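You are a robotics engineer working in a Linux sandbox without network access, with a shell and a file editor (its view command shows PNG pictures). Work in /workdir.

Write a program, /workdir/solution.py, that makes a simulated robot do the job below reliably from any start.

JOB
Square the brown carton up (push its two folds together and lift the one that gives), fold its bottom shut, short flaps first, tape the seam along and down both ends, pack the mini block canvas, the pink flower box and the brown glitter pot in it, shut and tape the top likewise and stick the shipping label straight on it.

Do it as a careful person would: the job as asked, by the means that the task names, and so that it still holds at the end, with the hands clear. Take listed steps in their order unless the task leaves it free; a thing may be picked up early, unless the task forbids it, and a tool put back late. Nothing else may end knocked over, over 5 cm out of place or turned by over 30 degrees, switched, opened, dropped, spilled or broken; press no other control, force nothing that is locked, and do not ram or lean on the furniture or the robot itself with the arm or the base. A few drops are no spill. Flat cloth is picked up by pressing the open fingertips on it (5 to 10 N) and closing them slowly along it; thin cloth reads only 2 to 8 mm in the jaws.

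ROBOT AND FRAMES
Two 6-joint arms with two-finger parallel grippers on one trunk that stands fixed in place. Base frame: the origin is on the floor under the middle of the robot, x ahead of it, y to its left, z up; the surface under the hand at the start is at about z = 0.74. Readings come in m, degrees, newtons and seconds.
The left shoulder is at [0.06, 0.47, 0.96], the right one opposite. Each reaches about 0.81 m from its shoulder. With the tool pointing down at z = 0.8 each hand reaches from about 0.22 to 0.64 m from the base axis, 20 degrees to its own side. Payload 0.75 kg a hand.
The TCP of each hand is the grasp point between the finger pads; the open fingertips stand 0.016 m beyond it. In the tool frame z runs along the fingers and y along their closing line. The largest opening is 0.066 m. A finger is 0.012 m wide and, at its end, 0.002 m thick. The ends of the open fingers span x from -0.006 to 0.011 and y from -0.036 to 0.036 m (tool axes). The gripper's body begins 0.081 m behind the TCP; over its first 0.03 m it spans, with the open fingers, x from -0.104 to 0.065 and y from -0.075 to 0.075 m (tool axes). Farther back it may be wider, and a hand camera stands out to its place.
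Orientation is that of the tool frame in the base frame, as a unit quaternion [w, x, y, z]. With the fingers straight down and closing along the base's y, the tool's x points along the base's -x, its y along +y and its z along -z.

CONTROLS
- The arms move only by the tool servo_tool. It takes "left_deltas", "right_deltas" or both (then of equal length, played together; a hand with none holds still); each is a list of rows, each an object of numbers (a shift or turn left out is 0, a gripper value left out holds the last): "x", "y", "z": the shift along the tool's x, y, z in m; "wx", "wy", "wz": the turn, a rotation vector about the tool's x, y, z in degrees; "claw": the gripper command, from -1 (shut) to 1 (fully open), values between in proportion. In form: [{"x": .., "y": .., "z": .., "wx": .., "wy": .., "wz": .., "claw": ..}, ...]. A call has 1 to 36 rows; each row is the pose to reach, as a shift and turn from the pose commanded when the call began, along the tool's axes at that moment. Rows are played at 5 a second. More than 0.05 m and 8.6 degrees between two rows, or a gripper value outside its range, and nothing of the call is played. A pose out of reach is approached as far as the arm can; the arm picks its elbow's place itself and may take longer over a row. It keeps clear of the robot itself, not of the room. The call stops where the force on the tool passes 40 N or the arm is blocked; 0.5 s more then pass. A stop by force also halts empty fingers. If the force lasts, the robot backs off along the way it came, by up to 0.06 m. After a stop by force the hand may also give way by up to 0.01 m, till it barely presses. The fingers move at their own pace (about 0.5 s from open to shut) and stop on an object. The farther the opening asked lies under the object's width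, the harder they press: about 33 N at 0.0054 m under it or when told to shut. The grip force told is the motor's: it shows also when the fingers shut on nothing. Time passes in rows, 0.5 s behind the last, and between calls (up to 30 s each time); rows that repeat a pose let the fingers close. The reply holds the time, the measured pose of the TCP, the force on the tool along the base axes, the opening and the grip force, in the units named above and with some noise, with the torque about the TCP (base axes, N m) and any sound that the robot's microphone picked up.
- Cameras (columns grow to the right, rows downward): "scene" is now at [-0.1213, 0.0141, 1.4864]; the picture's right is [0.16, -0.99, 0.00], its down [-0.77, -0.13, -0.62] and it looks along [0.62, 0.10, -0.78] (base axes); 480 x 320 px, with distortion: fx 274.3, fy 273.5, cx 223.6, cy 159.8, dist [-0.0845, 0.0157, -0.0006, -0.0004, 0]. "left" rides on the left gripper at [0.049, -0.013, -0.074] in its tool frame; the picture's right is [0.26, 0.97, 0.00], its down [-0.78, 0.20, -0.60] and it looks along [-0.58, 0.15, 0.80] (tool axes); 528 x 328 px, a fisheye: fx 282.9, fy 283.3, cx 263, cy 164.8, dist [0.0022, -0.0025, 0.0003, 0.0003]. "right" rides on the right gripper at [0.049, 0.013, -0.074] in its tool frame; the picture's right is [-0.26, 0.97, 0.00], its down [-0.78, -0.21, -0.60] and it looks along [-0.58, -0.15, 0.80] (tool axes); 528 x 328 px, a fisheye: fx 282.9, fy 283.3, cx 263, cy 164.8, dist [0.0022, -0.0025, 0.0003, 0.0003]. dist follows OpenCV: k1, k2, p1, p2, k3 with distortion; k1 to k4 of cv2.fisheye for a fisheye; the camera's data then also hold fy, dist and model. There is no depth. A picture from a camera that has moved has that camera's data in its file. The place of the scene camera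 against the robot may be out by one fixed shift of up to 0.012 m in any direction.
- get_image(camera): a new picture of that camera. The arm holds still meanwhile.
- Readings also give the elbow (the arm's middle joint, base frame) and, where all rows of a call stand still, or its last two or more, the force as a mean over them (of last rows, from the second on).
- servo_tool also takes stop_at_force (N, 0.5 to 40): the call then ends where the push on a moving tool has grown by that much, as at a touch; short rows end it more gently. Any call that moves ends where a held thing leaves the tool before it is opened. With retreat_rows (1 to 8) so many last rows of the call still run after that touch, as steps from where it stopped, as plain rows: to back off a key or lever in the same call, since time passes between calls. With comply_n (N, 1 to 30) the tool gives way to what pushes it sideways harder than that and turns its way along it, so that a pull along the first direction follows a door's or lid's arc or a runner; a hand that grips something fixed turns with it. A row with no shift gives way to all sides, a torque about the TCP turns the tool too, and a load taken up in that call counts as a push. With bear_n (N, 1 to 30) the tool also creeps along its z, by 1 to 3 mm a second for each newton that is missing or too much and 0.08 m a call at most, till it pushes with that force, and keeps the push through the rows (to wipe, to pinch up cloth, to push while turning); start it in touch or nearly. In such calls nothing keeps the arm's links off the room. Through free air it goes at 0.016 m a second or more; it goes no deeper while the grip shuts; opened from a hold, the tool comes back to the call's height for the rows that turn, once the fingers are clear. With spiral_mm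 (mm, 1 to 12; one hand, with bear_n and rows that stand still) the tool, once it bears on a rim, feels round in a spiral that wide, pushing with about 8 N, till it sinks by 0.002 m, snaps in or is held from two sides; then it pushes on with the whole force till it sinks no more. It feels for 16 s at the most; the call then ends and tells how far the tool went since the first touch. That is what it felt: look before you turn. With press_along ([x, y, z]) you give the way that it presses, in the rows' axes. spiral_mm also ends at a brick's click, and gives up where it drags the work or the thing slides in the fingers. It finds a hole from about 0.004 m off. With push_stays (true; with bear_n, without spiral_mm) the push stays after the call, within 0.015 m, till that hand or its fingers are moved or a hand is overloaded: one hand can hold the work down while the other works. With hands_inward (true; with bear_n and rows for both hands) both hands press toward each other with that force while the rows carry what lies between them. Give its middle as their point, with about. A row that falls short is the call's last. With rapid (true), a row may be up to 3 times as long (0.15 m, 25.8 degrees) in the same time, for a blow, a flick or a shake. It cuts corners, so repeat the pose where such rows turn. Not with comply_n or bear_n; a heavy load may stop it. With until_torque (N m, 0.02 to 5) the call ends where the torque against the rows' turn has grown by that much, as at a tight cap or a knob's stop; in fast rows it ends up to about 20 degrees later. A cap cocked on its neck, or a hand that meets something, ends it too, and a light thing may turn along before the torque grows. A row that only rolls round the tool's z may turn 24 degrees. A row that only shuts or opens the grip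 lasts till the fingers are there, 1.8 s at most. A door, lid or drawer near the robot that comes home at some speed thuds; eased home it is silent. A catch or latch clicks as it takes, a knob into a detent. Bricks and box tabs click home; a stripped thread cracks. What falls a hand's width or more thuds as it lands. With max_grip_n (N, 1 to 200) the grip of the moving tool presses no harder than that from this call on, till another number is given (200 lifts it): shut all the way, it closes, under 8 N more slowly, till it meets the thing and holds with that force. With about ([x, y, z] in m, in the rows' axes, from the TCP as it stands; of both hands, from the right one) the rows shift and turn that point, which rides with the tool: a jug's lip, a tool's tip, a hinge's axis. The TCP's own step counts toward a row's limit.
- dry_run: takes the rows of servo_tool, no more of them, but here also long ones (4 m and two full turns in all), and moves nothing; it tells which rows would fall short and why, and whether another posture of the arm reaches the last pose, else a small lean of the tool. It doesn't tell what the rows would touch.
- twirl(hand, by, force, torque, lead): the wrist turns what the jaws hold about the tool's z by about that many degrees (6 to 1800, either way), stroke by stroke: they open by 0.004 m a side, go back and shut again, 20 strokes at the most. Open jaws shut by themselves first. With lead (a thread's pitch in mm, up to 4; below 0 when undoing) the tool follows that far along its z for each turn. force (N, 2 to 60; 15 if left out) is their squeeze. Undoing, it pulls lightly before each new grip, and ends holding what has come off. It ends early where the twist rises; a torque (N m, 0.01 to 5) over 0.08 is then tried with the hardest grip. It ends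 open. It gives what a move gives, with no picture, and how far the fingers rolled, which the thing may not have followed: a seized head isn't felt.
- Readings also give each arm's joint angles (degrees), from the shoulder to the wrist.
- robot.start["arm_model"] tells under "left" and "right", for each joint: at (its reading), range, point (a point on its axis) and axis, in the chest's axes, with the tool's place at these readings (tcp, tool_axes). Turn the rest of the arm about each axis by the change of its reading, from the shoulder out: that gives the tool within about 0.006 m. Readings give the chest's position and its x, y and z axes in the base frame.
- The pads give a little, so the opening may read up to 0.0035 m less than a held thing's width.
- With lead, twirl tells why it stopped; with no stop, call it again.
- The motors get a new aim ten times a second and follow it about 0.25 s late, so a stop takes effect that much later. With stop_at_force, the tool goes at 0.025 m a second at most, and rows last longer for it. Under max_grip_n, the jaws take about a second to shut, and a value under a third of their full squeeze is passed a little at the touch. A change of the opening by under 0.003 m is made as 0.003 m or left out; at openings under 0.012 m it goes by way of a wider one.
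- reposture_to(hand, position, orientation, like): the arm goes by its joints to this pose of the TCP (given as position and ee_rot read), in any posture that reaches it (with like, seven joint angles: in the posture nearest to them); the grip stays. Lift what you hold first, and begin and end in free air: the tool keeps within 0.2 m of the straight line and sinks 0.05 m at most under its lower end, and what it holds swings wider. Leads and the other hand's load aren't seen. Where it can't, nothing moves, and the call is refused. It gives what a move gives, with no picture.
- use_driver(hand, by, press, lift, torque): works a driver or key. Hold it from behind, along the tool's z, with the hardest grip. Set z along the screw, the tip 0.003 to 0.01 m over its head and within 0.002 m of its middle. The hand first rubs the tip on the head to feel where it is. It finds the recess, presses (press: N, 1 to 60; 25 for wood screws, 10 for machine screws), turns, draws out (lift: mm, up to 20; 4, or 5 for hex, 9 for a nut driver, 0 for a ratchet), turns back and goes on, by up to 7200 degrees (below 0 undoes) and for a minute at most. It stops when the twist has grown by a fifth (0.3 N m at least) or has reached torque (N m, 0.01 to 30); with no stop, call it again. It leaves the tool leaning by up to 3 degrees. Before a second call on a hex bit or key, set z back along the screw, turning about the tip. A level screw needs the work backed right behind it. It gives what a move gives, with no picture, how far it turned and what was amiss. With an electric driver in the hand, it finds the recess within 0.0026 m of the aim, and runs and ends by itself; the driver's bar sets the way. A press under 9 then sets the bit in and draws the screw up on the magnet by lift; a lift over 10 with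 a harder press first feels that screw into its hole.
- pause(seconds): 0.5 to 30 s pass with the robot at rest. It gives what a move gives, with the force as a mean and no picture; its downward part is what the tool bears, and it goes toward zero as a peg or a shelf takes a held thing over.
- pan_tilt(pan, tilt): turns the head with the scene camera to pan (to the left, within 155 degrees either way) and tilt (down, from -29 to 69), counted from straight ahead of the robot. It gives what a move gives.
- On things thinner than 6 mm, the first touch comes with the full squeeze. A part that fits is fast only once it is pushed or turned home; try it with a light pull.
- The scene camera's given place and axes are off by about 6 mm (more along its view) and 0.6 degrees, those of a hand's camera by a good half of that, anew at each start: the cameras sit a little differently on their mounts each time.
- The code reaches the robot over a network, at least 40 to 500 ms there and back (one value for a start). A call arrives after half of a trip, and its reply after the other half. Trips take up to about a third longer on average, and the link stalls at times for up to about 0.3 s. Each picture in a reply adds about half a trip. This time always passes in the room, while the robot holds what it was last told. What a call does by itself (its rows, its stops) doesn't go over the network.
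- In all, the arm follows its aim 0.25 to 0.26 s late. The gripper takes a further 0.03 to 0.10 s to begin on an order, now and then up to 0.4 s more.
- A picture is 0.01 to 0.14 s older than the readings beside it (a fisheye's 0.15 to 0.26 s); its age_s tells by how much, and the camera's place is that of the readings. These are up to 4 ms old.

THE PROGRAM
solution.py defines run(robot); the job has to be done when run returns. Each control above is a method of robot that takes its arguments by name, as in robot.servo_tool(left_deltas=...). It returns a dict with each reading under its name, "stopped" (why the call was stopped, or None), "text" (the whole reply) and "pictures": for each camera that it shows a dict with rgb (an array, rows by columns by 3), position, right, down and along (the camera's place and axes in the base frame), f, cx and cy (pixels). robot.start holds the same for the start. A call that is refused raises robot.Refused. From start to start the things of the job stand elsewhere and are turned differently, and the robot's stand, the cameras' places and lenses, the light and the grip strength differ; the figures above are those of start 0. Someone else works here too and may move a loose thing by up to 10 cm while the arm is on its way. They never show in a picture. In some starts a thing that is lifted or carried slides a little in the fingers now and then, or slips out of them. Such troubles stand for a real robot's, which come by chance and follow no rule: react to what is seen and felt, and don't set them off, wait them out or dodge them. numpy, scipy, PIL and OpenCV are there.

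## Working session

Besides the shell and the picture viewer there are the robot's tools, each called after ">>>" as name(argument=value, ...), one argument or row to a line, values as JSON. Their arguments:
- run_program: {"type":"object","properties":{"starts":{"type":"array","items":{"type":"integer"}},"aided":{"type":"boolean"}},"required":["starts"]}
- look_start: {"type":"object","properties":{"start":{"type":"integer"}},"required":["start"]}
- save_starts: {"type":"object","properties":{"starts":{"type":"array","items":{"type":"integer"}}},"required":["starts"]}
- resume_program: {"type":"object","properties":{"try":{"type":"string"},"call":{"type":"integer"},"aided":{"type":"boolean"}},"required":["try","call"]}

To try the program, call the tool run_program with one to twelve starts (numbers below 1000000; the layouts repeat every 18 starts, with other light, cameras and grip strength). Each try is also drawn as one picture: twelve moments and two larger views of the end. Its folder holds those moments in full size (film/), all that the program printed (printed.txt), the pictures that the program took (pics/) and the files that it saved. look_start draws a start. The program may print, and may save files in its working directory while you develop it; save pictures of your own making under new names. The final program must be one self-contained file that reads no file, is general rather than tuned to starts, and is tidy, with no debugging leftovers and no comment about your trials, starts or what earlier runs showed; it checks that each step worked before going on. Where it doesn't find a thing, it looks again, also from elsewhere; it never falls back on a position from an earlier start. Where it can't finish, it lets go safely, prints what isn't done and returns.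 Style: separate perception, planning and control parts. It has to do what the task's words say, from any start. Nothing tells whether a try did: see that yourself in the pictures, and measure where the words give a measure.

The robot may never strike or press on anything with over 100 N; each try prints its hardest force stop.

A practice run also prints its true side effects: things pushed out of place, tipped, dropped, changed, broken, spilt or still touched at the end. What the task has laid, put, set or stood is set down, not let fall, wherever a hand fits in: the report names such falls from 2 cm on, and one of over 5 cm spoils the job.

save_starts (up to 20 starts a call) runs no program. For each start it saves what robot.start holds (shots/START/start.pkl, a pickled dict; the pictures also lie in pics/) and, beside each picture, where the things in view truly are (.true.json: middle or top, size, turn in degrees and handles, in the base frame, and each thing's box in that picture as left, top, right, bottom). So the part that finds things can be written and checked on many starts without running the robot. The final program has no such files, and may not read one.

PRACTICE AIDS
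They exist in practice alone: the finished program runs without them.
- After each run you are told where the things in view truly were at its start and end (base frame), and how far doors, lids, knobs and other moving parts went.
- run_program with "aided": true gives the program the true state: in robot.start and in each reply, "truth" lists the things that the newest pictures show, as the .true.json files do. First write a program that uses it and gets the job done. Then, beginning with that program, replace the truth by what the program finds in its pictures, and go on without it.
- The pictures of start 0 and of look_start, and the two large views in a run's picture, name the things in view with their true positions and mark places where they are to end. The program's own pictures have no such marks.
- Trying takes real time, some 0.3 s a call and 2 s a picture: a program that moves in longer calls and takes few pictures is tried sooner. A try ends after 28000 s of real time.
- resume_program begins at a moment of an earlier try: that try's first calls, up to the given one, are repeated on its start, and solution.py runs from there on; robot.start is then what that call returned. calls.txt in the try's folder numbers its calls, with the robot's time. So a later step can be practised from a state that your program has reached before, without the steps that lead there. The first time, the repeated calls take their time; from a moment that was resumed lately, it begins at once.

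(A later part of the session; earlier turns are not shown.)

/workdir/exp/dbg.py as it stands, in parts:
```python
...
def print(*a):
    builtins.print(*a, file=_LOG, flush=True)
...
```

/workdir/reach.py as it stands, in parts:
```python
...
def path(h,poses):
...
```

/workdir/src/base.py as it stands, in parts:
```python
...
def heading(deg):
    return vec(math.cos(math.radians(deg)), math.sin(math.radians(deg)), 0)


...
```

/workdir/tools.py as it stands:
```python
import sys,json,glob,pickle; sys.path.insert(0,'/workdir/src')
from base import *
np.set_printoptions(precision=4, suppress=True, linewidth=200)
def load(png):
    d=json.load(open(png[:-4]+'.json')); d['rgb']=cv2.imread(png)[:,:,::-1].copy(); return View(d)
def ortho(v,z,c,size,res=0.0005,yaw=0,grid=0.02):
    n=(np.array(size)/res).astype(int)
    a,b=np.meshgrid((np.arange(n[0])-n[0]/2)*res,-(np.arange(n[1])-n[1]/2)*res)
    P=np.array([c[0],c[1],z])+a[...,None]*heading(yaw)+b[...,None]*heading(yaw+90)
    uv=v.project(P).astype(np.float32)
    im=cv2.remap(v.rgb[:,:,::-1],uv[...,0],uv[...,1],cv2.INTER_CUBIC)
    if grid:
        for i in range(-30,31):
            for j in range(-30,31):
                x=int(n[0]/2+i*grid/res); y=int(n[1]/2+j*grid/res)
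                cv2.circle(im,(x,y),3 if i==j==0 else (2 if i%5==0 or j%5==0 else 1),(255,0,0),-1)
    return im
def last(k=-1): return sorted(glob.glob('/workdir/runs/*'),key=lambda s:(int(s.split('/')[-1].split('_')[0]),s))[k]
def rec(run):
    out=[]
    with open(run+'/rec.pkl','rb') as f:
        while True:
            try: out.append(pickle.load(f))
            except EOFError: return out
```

View /workdir/v/lay.png

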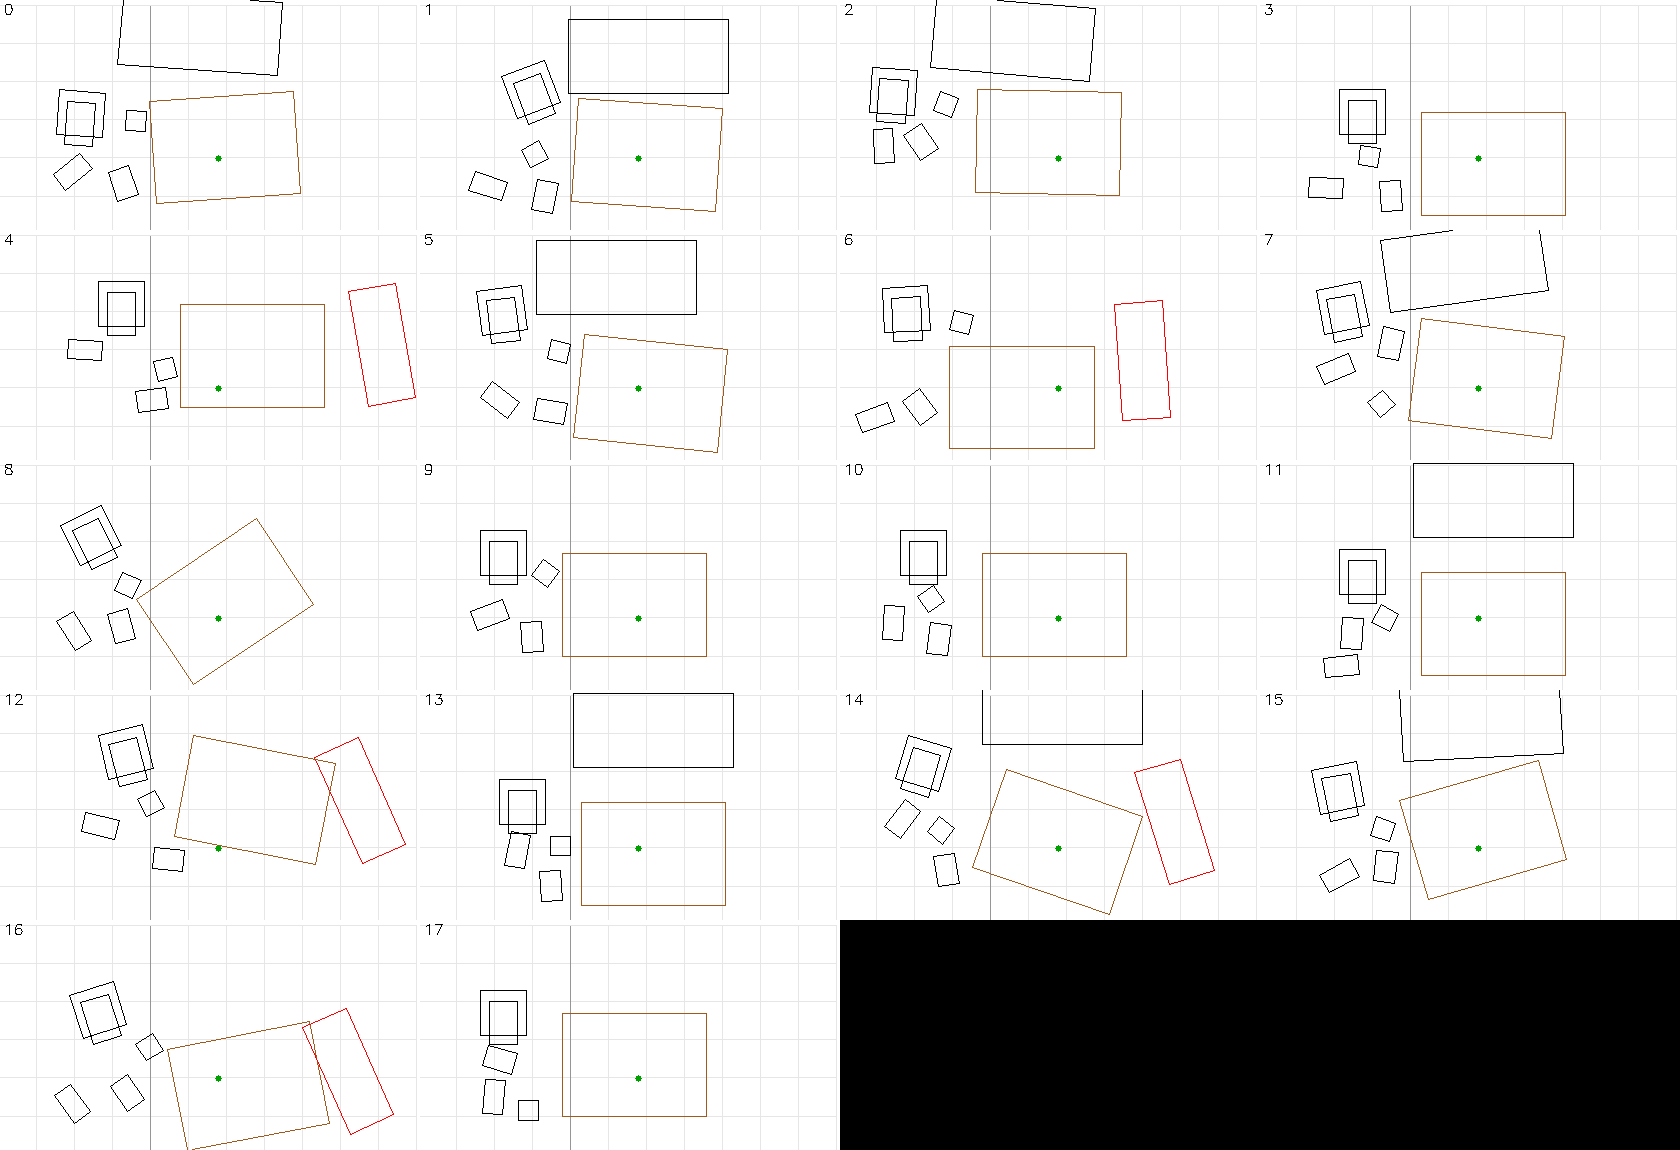

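```bash
cd /workdir; cat > tt.py <<'E'
from tools import *
def truths(s):
    T={}
    for f in glob.glob(f'/workdir/shots/{s}/pics/*.true.json'):
        for t in json.load(open(f))['things']: T[t['name']]=t
    if 'brown carton' not in T:
        t=T['brown carton inside']; T['brown carton']=dict(centre=list((np.array(t['top'])+.05*heading(t['yaw']+90)).round(3)),yaw=t['yaw'])
    return T
if __name__=='__main__':
  for s in range(18):
    T=truths(s); o=f'{s:2d}'
    for n in ('brown carton','mini block canvas','pink flower box','brown glitter pot','shipping label','red tape gun','carton leaflet'):
        t=T.get(n); o+='|'+(f"{t['centre'][0]:.2f},{t['centre'][1]:5.2f},{t['yaw']:4.0f}" if t else ' '*15)
    print(o)
E
python3 tt.py; python3 - <<'E'
import sys; sys.path.insert(0,'/workdir')
from tools import *
ims=[]
for s in range(18):
    v=load(f'/workdir/shots/{s}/pics/000_scene.png'); im=ortho(v,.74,(.55,-.15),(1.3,.8),.003,-90,grid=0)
    for x in np.arange(.2,.91,.1):
        for y in np.arange(-.7,.41,.1): cv2.circle(im,(int(im.shape[1]/2-(y+.15)/.003),int(im.shape[0]/2-(x-.55)/.003)),2 if abs(y)<.01 else 1,(0,0,255),-1)
    cv2.putText(im,str(s),(3,16),0,.6,(0,255,255),2); ims.append(im)
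ims+=[ims[0]*0]*2
cv2.imwrite('/workdir/v/a.png',np.vstack([np.hstack(ims[i*4:i*4+4]) for i in range(5)]))
E
```

```text
 0|0.42,-0.12, -86|0.33, 0.07, -72|0.36, 0.20,-141|0.50, 0.04, -92|0.49, 0.18, -94|               |0.73,-0.13, -94
 1|0.41,-0.12, -94|0.30, 0.07,-100|0.33, 0.21, 162|0.41, 0.09, -62|0.56, 0.09, -69|               |0.67,-0.21, -90
 2|0.44,-0.07, -91|0.44, 0.18, -56|0.43, 0.28,  92|0.54, 0.12, 159|0.55, 0.26, -94|               |0.71,-0.06, -95
 3|0.39,-0.14, -90|0.30, 0.05, -87|0.32, 0.22, 178|0.40, 0.11,  -8|0.49, 0.12, -90|               |               
 4|0.48,-0.19, -90|0.37,-0.01,-172|0.50, 0.17,  -3|0.45,-0.04,  13|0.59, 0.07, -90|0.51,-0.61,  10|               
 5|0.39,-0.13, -96|0.34, 0.05,  -9|0.37, 0.18, 142|0.50, 0.03, 166|0.58, 0.18, -83|               |0.69,-0.12, -90
 6|0.38,-0.00, -90|0.35, 0.18, 127|0.32, 0.30,-160|0.57, 0.07,  75|0.58, 0.22, -87|0.47,-0.40,   4|               
 7|0.43,-0.12, -97|0.52, 0.05,-101|0.45, 0.19,  22|0.36, 0.07,-139|0.58, 0.17, -79|               |0.72,-0.14, -82
 8|0.40,-0.13, -56|0.38, 0.07, 105|0.37, 0.20, 122|0.49, 0.06, -24|0.59, 0.14, -64|               |               
 9|0.43,-0.09, -90|0.35, 0.10, -87|0.41, 0.21,-159|0.52, 0.07, 143|0.55, 0.17, -90|               |               
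10|0.43,-0.09, -90|0.34, 0.13, -97|0.39, 0.25,  86|0.45, 0.15, 126|0.55, 0.17, -90|               |               
11|0.39,-0.14, -90|0.36, 0.15, -93|0.27, 0.18,   6|0.40, 0.07,-119|0.49, 0.12, -90|               |0.71,-0.22, -90
12|0.54,-0.20,-101|0.37,-0.05, 175|0.46, 0.13, -13|0.52,-0.00, -61|0.63, 0.06, -76|0.52,-0.55,  24|               
13|0.39,-0.14, -90|0.30, 0.05, -87|0.39, 0.14,  79|0.41, 0.03, -90|0.49, 0.12, -90|               |0.71,-0.22, -90
14|0.44,-0.10,-109|0.34, 0.12, -80|0.48, 0.23,  53|0.45, 0.13, 141|0.60, 0.18,-107|0.47,-0.49,  17|0.77,-0.19, -90
15|0.42,-0.12, -74|0.35, 0.06, -97|0.33, 0.18,-151|0.45, 0.07,  72|0.53, 0.18, -79|               |0.73,-0.19, -87
16|0.36,-0.18, -79|0.36, 0.06, 124|0.33, 0.20, 126|0.48, 0.00,  33|0.56, 0.13, -73|0.42,-0.52,  24|               
17|0.43,-0.09, -90|0.45, 0.18, 164|0.35, 0.20, -94|0.32, 0.11,   0|0.55, 0.17, -90|               |               
```

View /workdir/v/a.png

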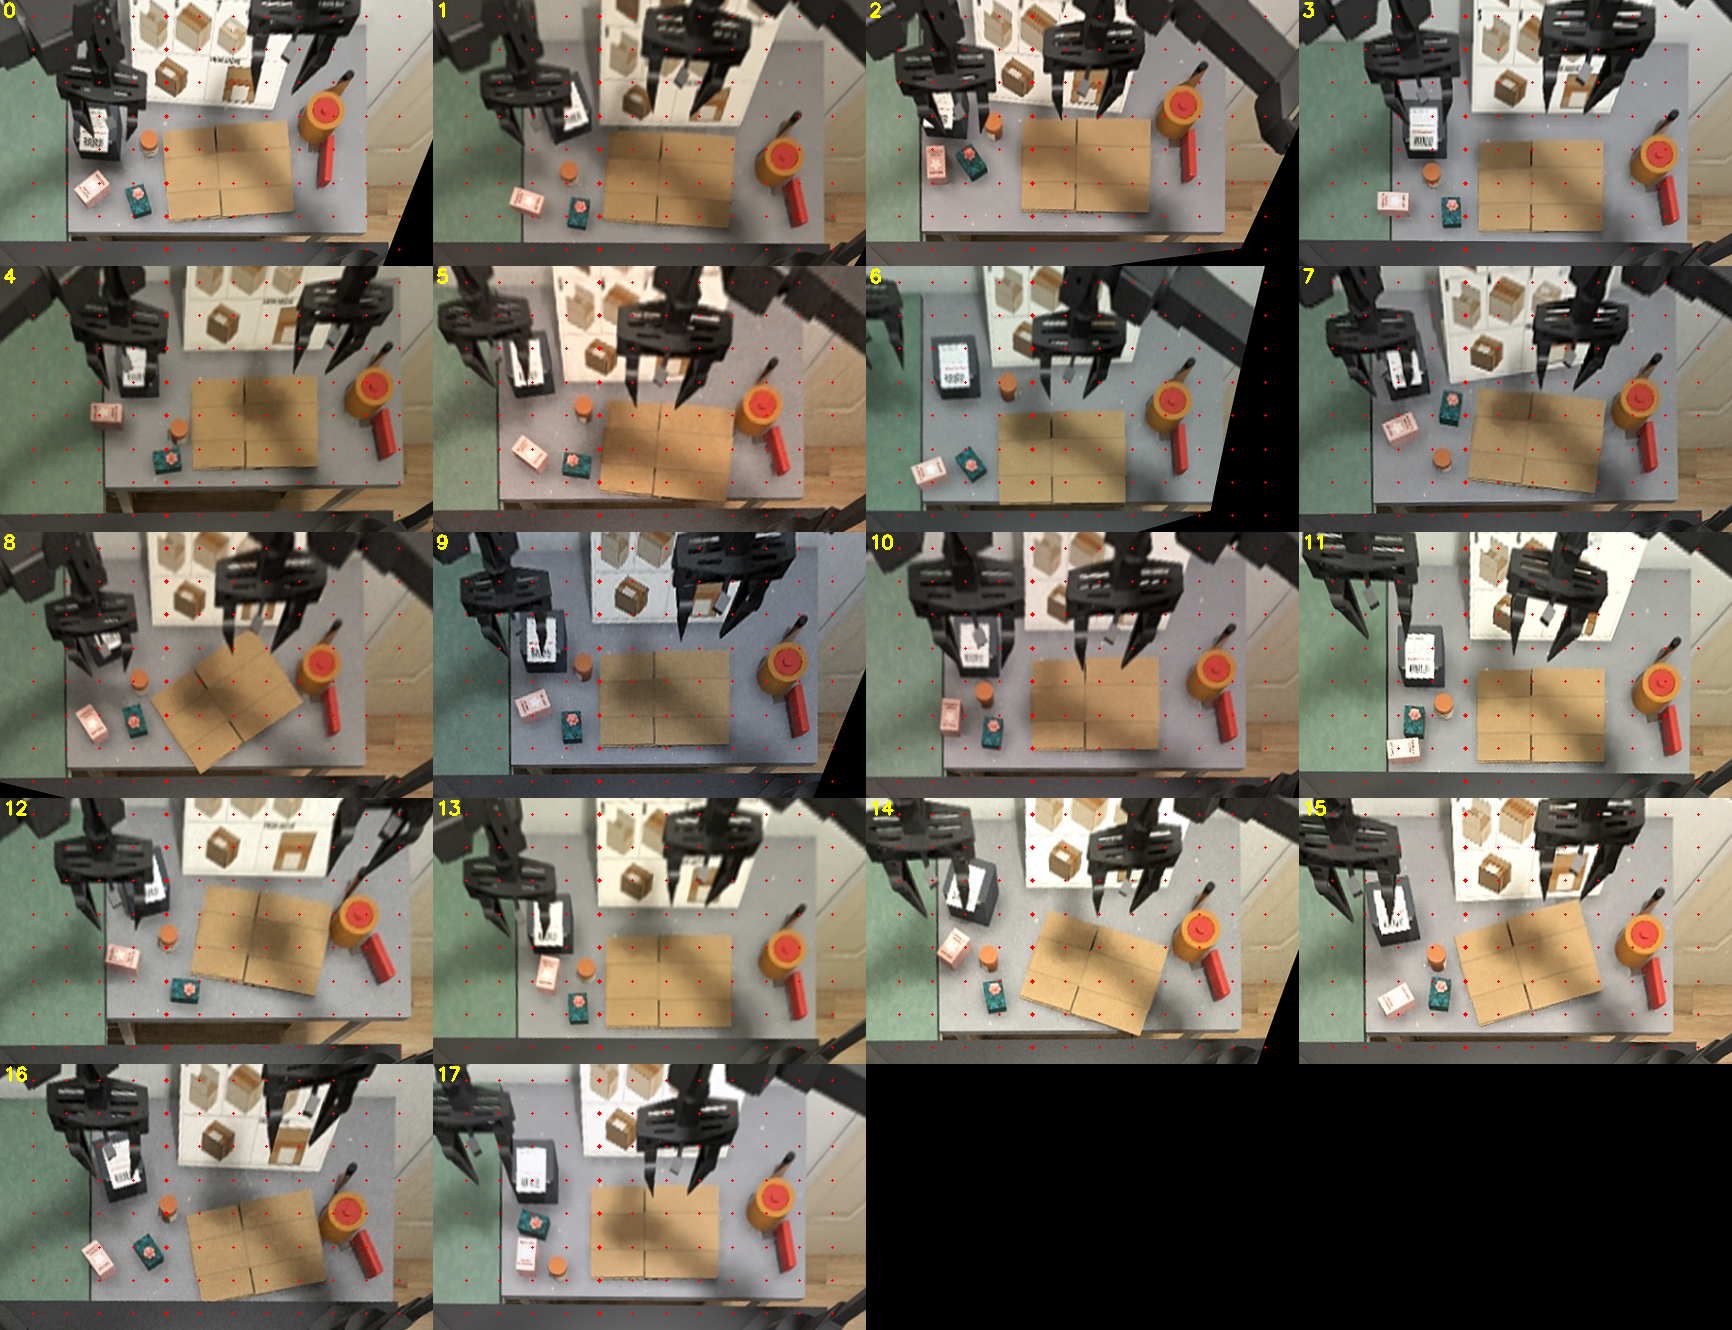

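```bash
cd /workdir; cat an2.py an3.py; python3 - <<'E'
from tt import *
print([truths(s)['pink flower box']['centre'][2] for s in range(18)])
for s in range(0,18,3):
    st=pickle.load(open(f'shots/{s}/start.pkl','rb')); print(s,st['left_position'],st['right_position'],st['head pan, tilt'],{c:(p['rgb'].shape[:2],round(p['f']),p.get('model')) for c,p in st['pictures'].items()})
E
```

```text
from tools import *
import copy
def feats(v):
    f=cv2.GaussianBlur(v.rgb.astype(np.float32),(0,0),0.7)+4
    L=np.log(f); return L[...,0]-L[...,2], L.mean(2)
def model(c,yaw):
    # u along long axis (to the left), origin front wall centre; v towards top flaps
    G=rot(Z,yaw); E=[]
    def seg(a,b,kind,n):
        a=np.array(a);b=np.array(b)
        for t in np.linspace(.08,.92,n): E.append((c+G@(a+(b-a)*t),G@unit(b-a),kind))
    zb=.0126; zl=lambda y:.0126-.0058*(y+.05)/.16
    for s in(1,-1):
        seg((s*.0555,-.27,zb),(s*.0555,-.055,zb),1,16); seg((s*.052,-.045,zl(-.045)),(s*.052,.11,zl(.11)),1,12)
        seg((s*.0555,-.05,zb-.001),(s*.132,-.05,zb-.001),1,10)
    seg((-.05,-.05,zb),(.05,-.05,zb),1,8)
    def out(a,b,n): seg(a,b,0,n)
    out((.1355,-.267,zb),(.1355,-.053,zb),16); out((.132,-.047,zl(-.047)),(.132,.107,zl(.107)),12)
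    out((-.1355,-.053,zb),(-.1355,-.267,zb),16); out((-.132,.107,zl(.107)),(-.132,-.047,zl(-.047)),12)
    out((-.1355,-.267,zb),(-.056,-.267,zb),6); out((-.055,-.27,zb),(.055,-.27,zb),8); out((.056,-.267,zb),(.1355,-.267,zb),6)
    out((.132,.107,zl(.107)),(.056,.107,zl(.107)),6); out((.05,.11,zl(.11)),(-.05,.11,zl(.11)),8); out((-.056,.107,zl(.107)),(-.132,.107,zl(.107)),6)
    return np.array([e[0] for e in E]),np.array([e[1] for e in E]),np.array([e[2] for e in E])
def samp(im,uv): return cv2.remap(im,uv[...,0].astype(np.float32),uv[...,1].astype(np.float32),cv2.INTER_LINEAR,borderMode=cv2.BORDER_REPLICATE)
def fit(v,P,T,kind,dbg=None):
    ch,lum=feats(v); v0=v; x=np.zeros(6)
    def moved(x):
        w=copy.copy(v0); w.p=v0.p+x[:3]; w.R=from_rotvec(x[3:])@v0.R; return w
    dark=cv2.dilate((cv2.morphologyEx((lum<np.log(75)).astype(np.uint8),cv2.MORPH_OPEN,np.ones((9,9)))),np.ones((7,7))).astype(np.float32)
    for rng in [45,35,25,15,10,6,4,3,3]:
        w=moved(x); uv=w.project(P); t=w.project(P+T*.001)-uv; t/=np.linalg.norm(t,axis=1)[:,None]; n=np.c_[-t[:,1],t[:,0]]
        inn=w.project(P+np.cross(Z,T)*.001)-uv; n*=np.sign((n*inn).sum(1))[:,None]
        s=np.arange(-rng-4,rng+4.01,.5); g=uv[:,None]+n[:,None]*s[None,:,None]
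        C=np.mean([samp(ch,g+t[:,None]*k) for k in(-2,0,2)],0); Lm=np.mean([samp(lum,g+t[:,None]*k) for k in(-2,0,2)],0)
        Rr=C+Lm*0.7
        e=(Rr[:,10:-6]-Rr[:,6:-10])*(C[:,16:]>.4)*(C[:,:-16]<.3)*4
        ln=(Lm[:,16:]+Lm[:,:-16])/2-Lm[:,8:-8]; ln*=(C[:,16:]>.4)*(C[:,:-16]>.4)*(np.abs(Lm[:,16:]-Lm[:,:-16])<.15); ln*=15
        sc=np.where(kind[:,None]==0,e,ln)*(samp(dark,g)[:,8:-8]<.5)
        k=sc.argmax(1); best=sc.max(1); d=s[8:-8][k]
        ok=(best>.5)&(uv[:,0]>4)&(uv[:,0]<v.rgb.shape[1]-5)&(uv[:,1]>4)&(uv[:,1]<v.rgb.shape[0]-5)
        if rng>20: ok&=kind==0
        tgt=uv+n*d[:,None]
        f=lambda x:np.r_[((moved(x).project(P[ok])-tgt[ok])*n[ok]).sum(1),x[:3]/.03*max(1,rng/4),x[3:]/.1]
        r=least_squares(f,x,loss='soft_l1' if rng>10 else 'cauchy',f_scale=max(.5,rng/6),x_scale=[.01]*3+[.03]*3); x=r.x
    res=np.abs(f(x)[:-6])
    if dbg is not None:
        im=v.rgb[:,:,::-1].copy()
        for a in moved(x).project(P): cv2.circle(im,tuple(int(round(b)) for b in a),1,(255,0,0),-1)
        dbg.append(im)
    return moved(x),x,np.median(res),(res<1).sum()
if __name__=='__main__':
  for run,c,yaw in [('runs/007_start0',vec(.4223,-.118,.74),4.4),('runs/007_start9',vec(.435,-.09,.74),0)]:
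    L=rec(run); P,T,kind=model(c,yaw); out=[]; dbg=[]
    for i,(n,k,o) in enumerate(L):
        if n=='get_image' and k['camera']!='scene':
            h=k['camera']; v=View(o['pictures'][h]); r=L[i-2][2]
            w,x,res,cnt=fit(v,P,T,kind,dbg)
            q=np.array(r[h+'_joint angles'])[[0,1,3,4,5,6]]; p=np.array(r[h+'_position'])
            dR=w.R@v.R.T; tcp=w.p+dR@(p-v.p)
            print(h[0],q.round(0),'dTCP',((tcp-p)*1000).round(0),'rot',np.degrees(x[3:]).round(1),'tool',(np.degrees(x[3:])@Kin(h).fk(q)[1]).round(1),res.round(2),cnt)
            out.append((h,r,v.p,v.R,w.p,w.R,res,cnt,L[i-1][2][2]))
    pickle.dump(out,open(run+'/true.pkl','wb'))
  cv2.imwrite('v/a.png',cv2.resize(np.vstack([np.hstack(dbg[k*4:k*4+4]) for k in (0,1,4,5)]),None,fx=.75,fy=.75,interpolation=cv2.INTER_AREA))
from tools import *
def readpose(r,h):
    w,x,y,z=r[h+'_ee_rot']; return np.array(r[h+'_position']),Rot.from_quat([x,y,z,w]).as_matrix()
for run in ['runs/007_start0','runs/007_start9']:
    D=pickle.load(open(run+'/true.pkl','rb'))
    for h in HANDS:
        K=Kin(h); d=[x for x in D if x[0]==h]
        Q=[K.ik(*readpose(x[1],h),np.array(x[1][h+'_joint angles'])[[0,1,3,4,5,6]])[0] for x in d]
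        def grav(q):
            p,R,pts,ax=K.chain(q); m=[(0.8,(pts[1]+pts[2])/2,2),(.7,(pts[2]+pts[3])/2,4),(.9,(pts[3]+p)/2,5)]
            return np.array([sum(ax[j]@np.cross(c-pts[j],-9.81*Z*mm) for mm,c,last in m if j<last) for j in range(6)])
        G=[grav(q) for q in Q]
        for mode in ['off','off+sag']:
            def f(x):
                out=[]
                for q,g,e in zip(Q,G,d):
                    p0,R0=K.fk(q); cp=R0.T@(e[2]-p0); cR=R0.T@e[3]
                    dq=x[:6].copy()
                    if mode!='off': dq[1:5]+=x[12:16]*g[1:5]
                    p,R=K.fk(q+dq); pc=p+R@(cp+x[6:9]/1000); Rc=R@from_rotvec(np.radians(x[9:12]))@cR
                    # error at the looked-at point and in angle
                    look=e[4]+e[5][:,2]*.3
                    out.append(np.r_[(pc+Rc[:,2]*.3-look)*1000,np.degrees(rotvec(Rc@e[5].T))*3])
                return np.r_[np.ravel(out),x[6:9]/3,x[9:12]/.3,x[:6]/5,x[12:]/1]
            r=least_squares(f,np.zeros(16),loss='soft_l1'); e=f(r.x)[:6*len(d)].reshape(-1,6)
            print(run[-6:],h,mode,r.x.round(2),'rms mm',e[:,:3].std(0).round(1),'deg',(e[:,3:].std(0)/3).round(2))
        for mode in ['wrist','tcp']:
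            def f(x):
                out=[]
                for q,e in zip(Q,d):
                    r=e[1]; p,R,pts,ax=K.chain(q); F=np.array(r.get(h+'_mean force',r[h+'_ft_force'])); T=np.array(r[h+'_ft_torque'])
                    tau=np.r_[np.cross(ax,(pts[3] if mode=='wrist' else p)-pts)[:3]@F,ax[3:]@T]
                    pc,Rc=K.fk(q-x[6:]*tau); A=from_rotvec(np.radians(x[3:6])); a=e[8]; o=vec(.35,0,1)
                    out.append(np.r_[(pc-(A@(a[0]-o)+o+x[:3]/1000))*1000,np.degrees(rotvec(Rc@(A@a[1]).T))*3])
                return np.ravel(out)
            r=least_squares(f,np.zeros(12),loss='soft_l1'); e=f(r.x).reshape(-1,6)
            print('    cmd',mode,r.x.round(2),'rms mm',e[:,:3].std(0).round(1),'deg',(e[:,3:].std(0)/3).round(2))
        print('    start',rec(run)[0][2][h+'_ee_rot'])
[0.757, 0.757, 0.757, 0.757, 0.757, 0.757, 0.757, 0.757, 0.757, 0.757, 0.757, 0.757, 0.757, 0.757, 0.757, 0.757, 0.757, 0.757]
0 [0.3337, 0.1125, 0.9819] [0.3653, -0.2014, 1.0476] [9.4, 51.3] {'scene': ((320, 480), 274, 'radial'), 'right': ((328, 528), 283, 'fisheye'), 'left': ((328, 528), 283, 'fisheye')}
3 [0.3399, 0.0949, 1.0181] [0.3092, -0.1707, 1.0738] [0.1, 52.7] {'scene': ((320, 480), 255, 'radial'), 'right': ((328, 528), 283, 'fisheye'), 'left': ((328, 528), 283, 'fisheye')}
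6 [0.4269, 0.3188, 0.9772] [0.3464, -0.062, 0.9998] [19.4, 48.1] {'scene': ((320, 480), 283, 'radial'), 'right': ((328, 528), 283, 'fisheye'), 'left': ((328, 528), 283, 'fisheye')}
9 [0.3773, 0.178, 0.9733] [0.3176, -0.154, 1.0662] [10.9, 48.8] {'scene': ((320, 480), 266, 'radial'), 'right': ((328, 528), 283, 'fisheye'), 'left': ((328, 528), 283, 'fisheye')}
12 [0.3376, 0.0994, 1.0087] [0.3866, -0.3136, 1.0583] [-1.2, 53.0] {'scene': ((320, 480), 247, 'radial'), 'right': ((328, 528), 283, 'fisheye'), 'left': ((328, 528), 283, 'fisheye')}
15 [0.3168, 0.1555, 1.0283] [0.3688, -0.1946, 1.0197] [-3.9, 57.6] {'scene': ((320, 480), 261, 'radial'), 'right': ((328, 528), 283, 'fisheye'), 'left': ((328, 528), 283, 'fisheye')}
```

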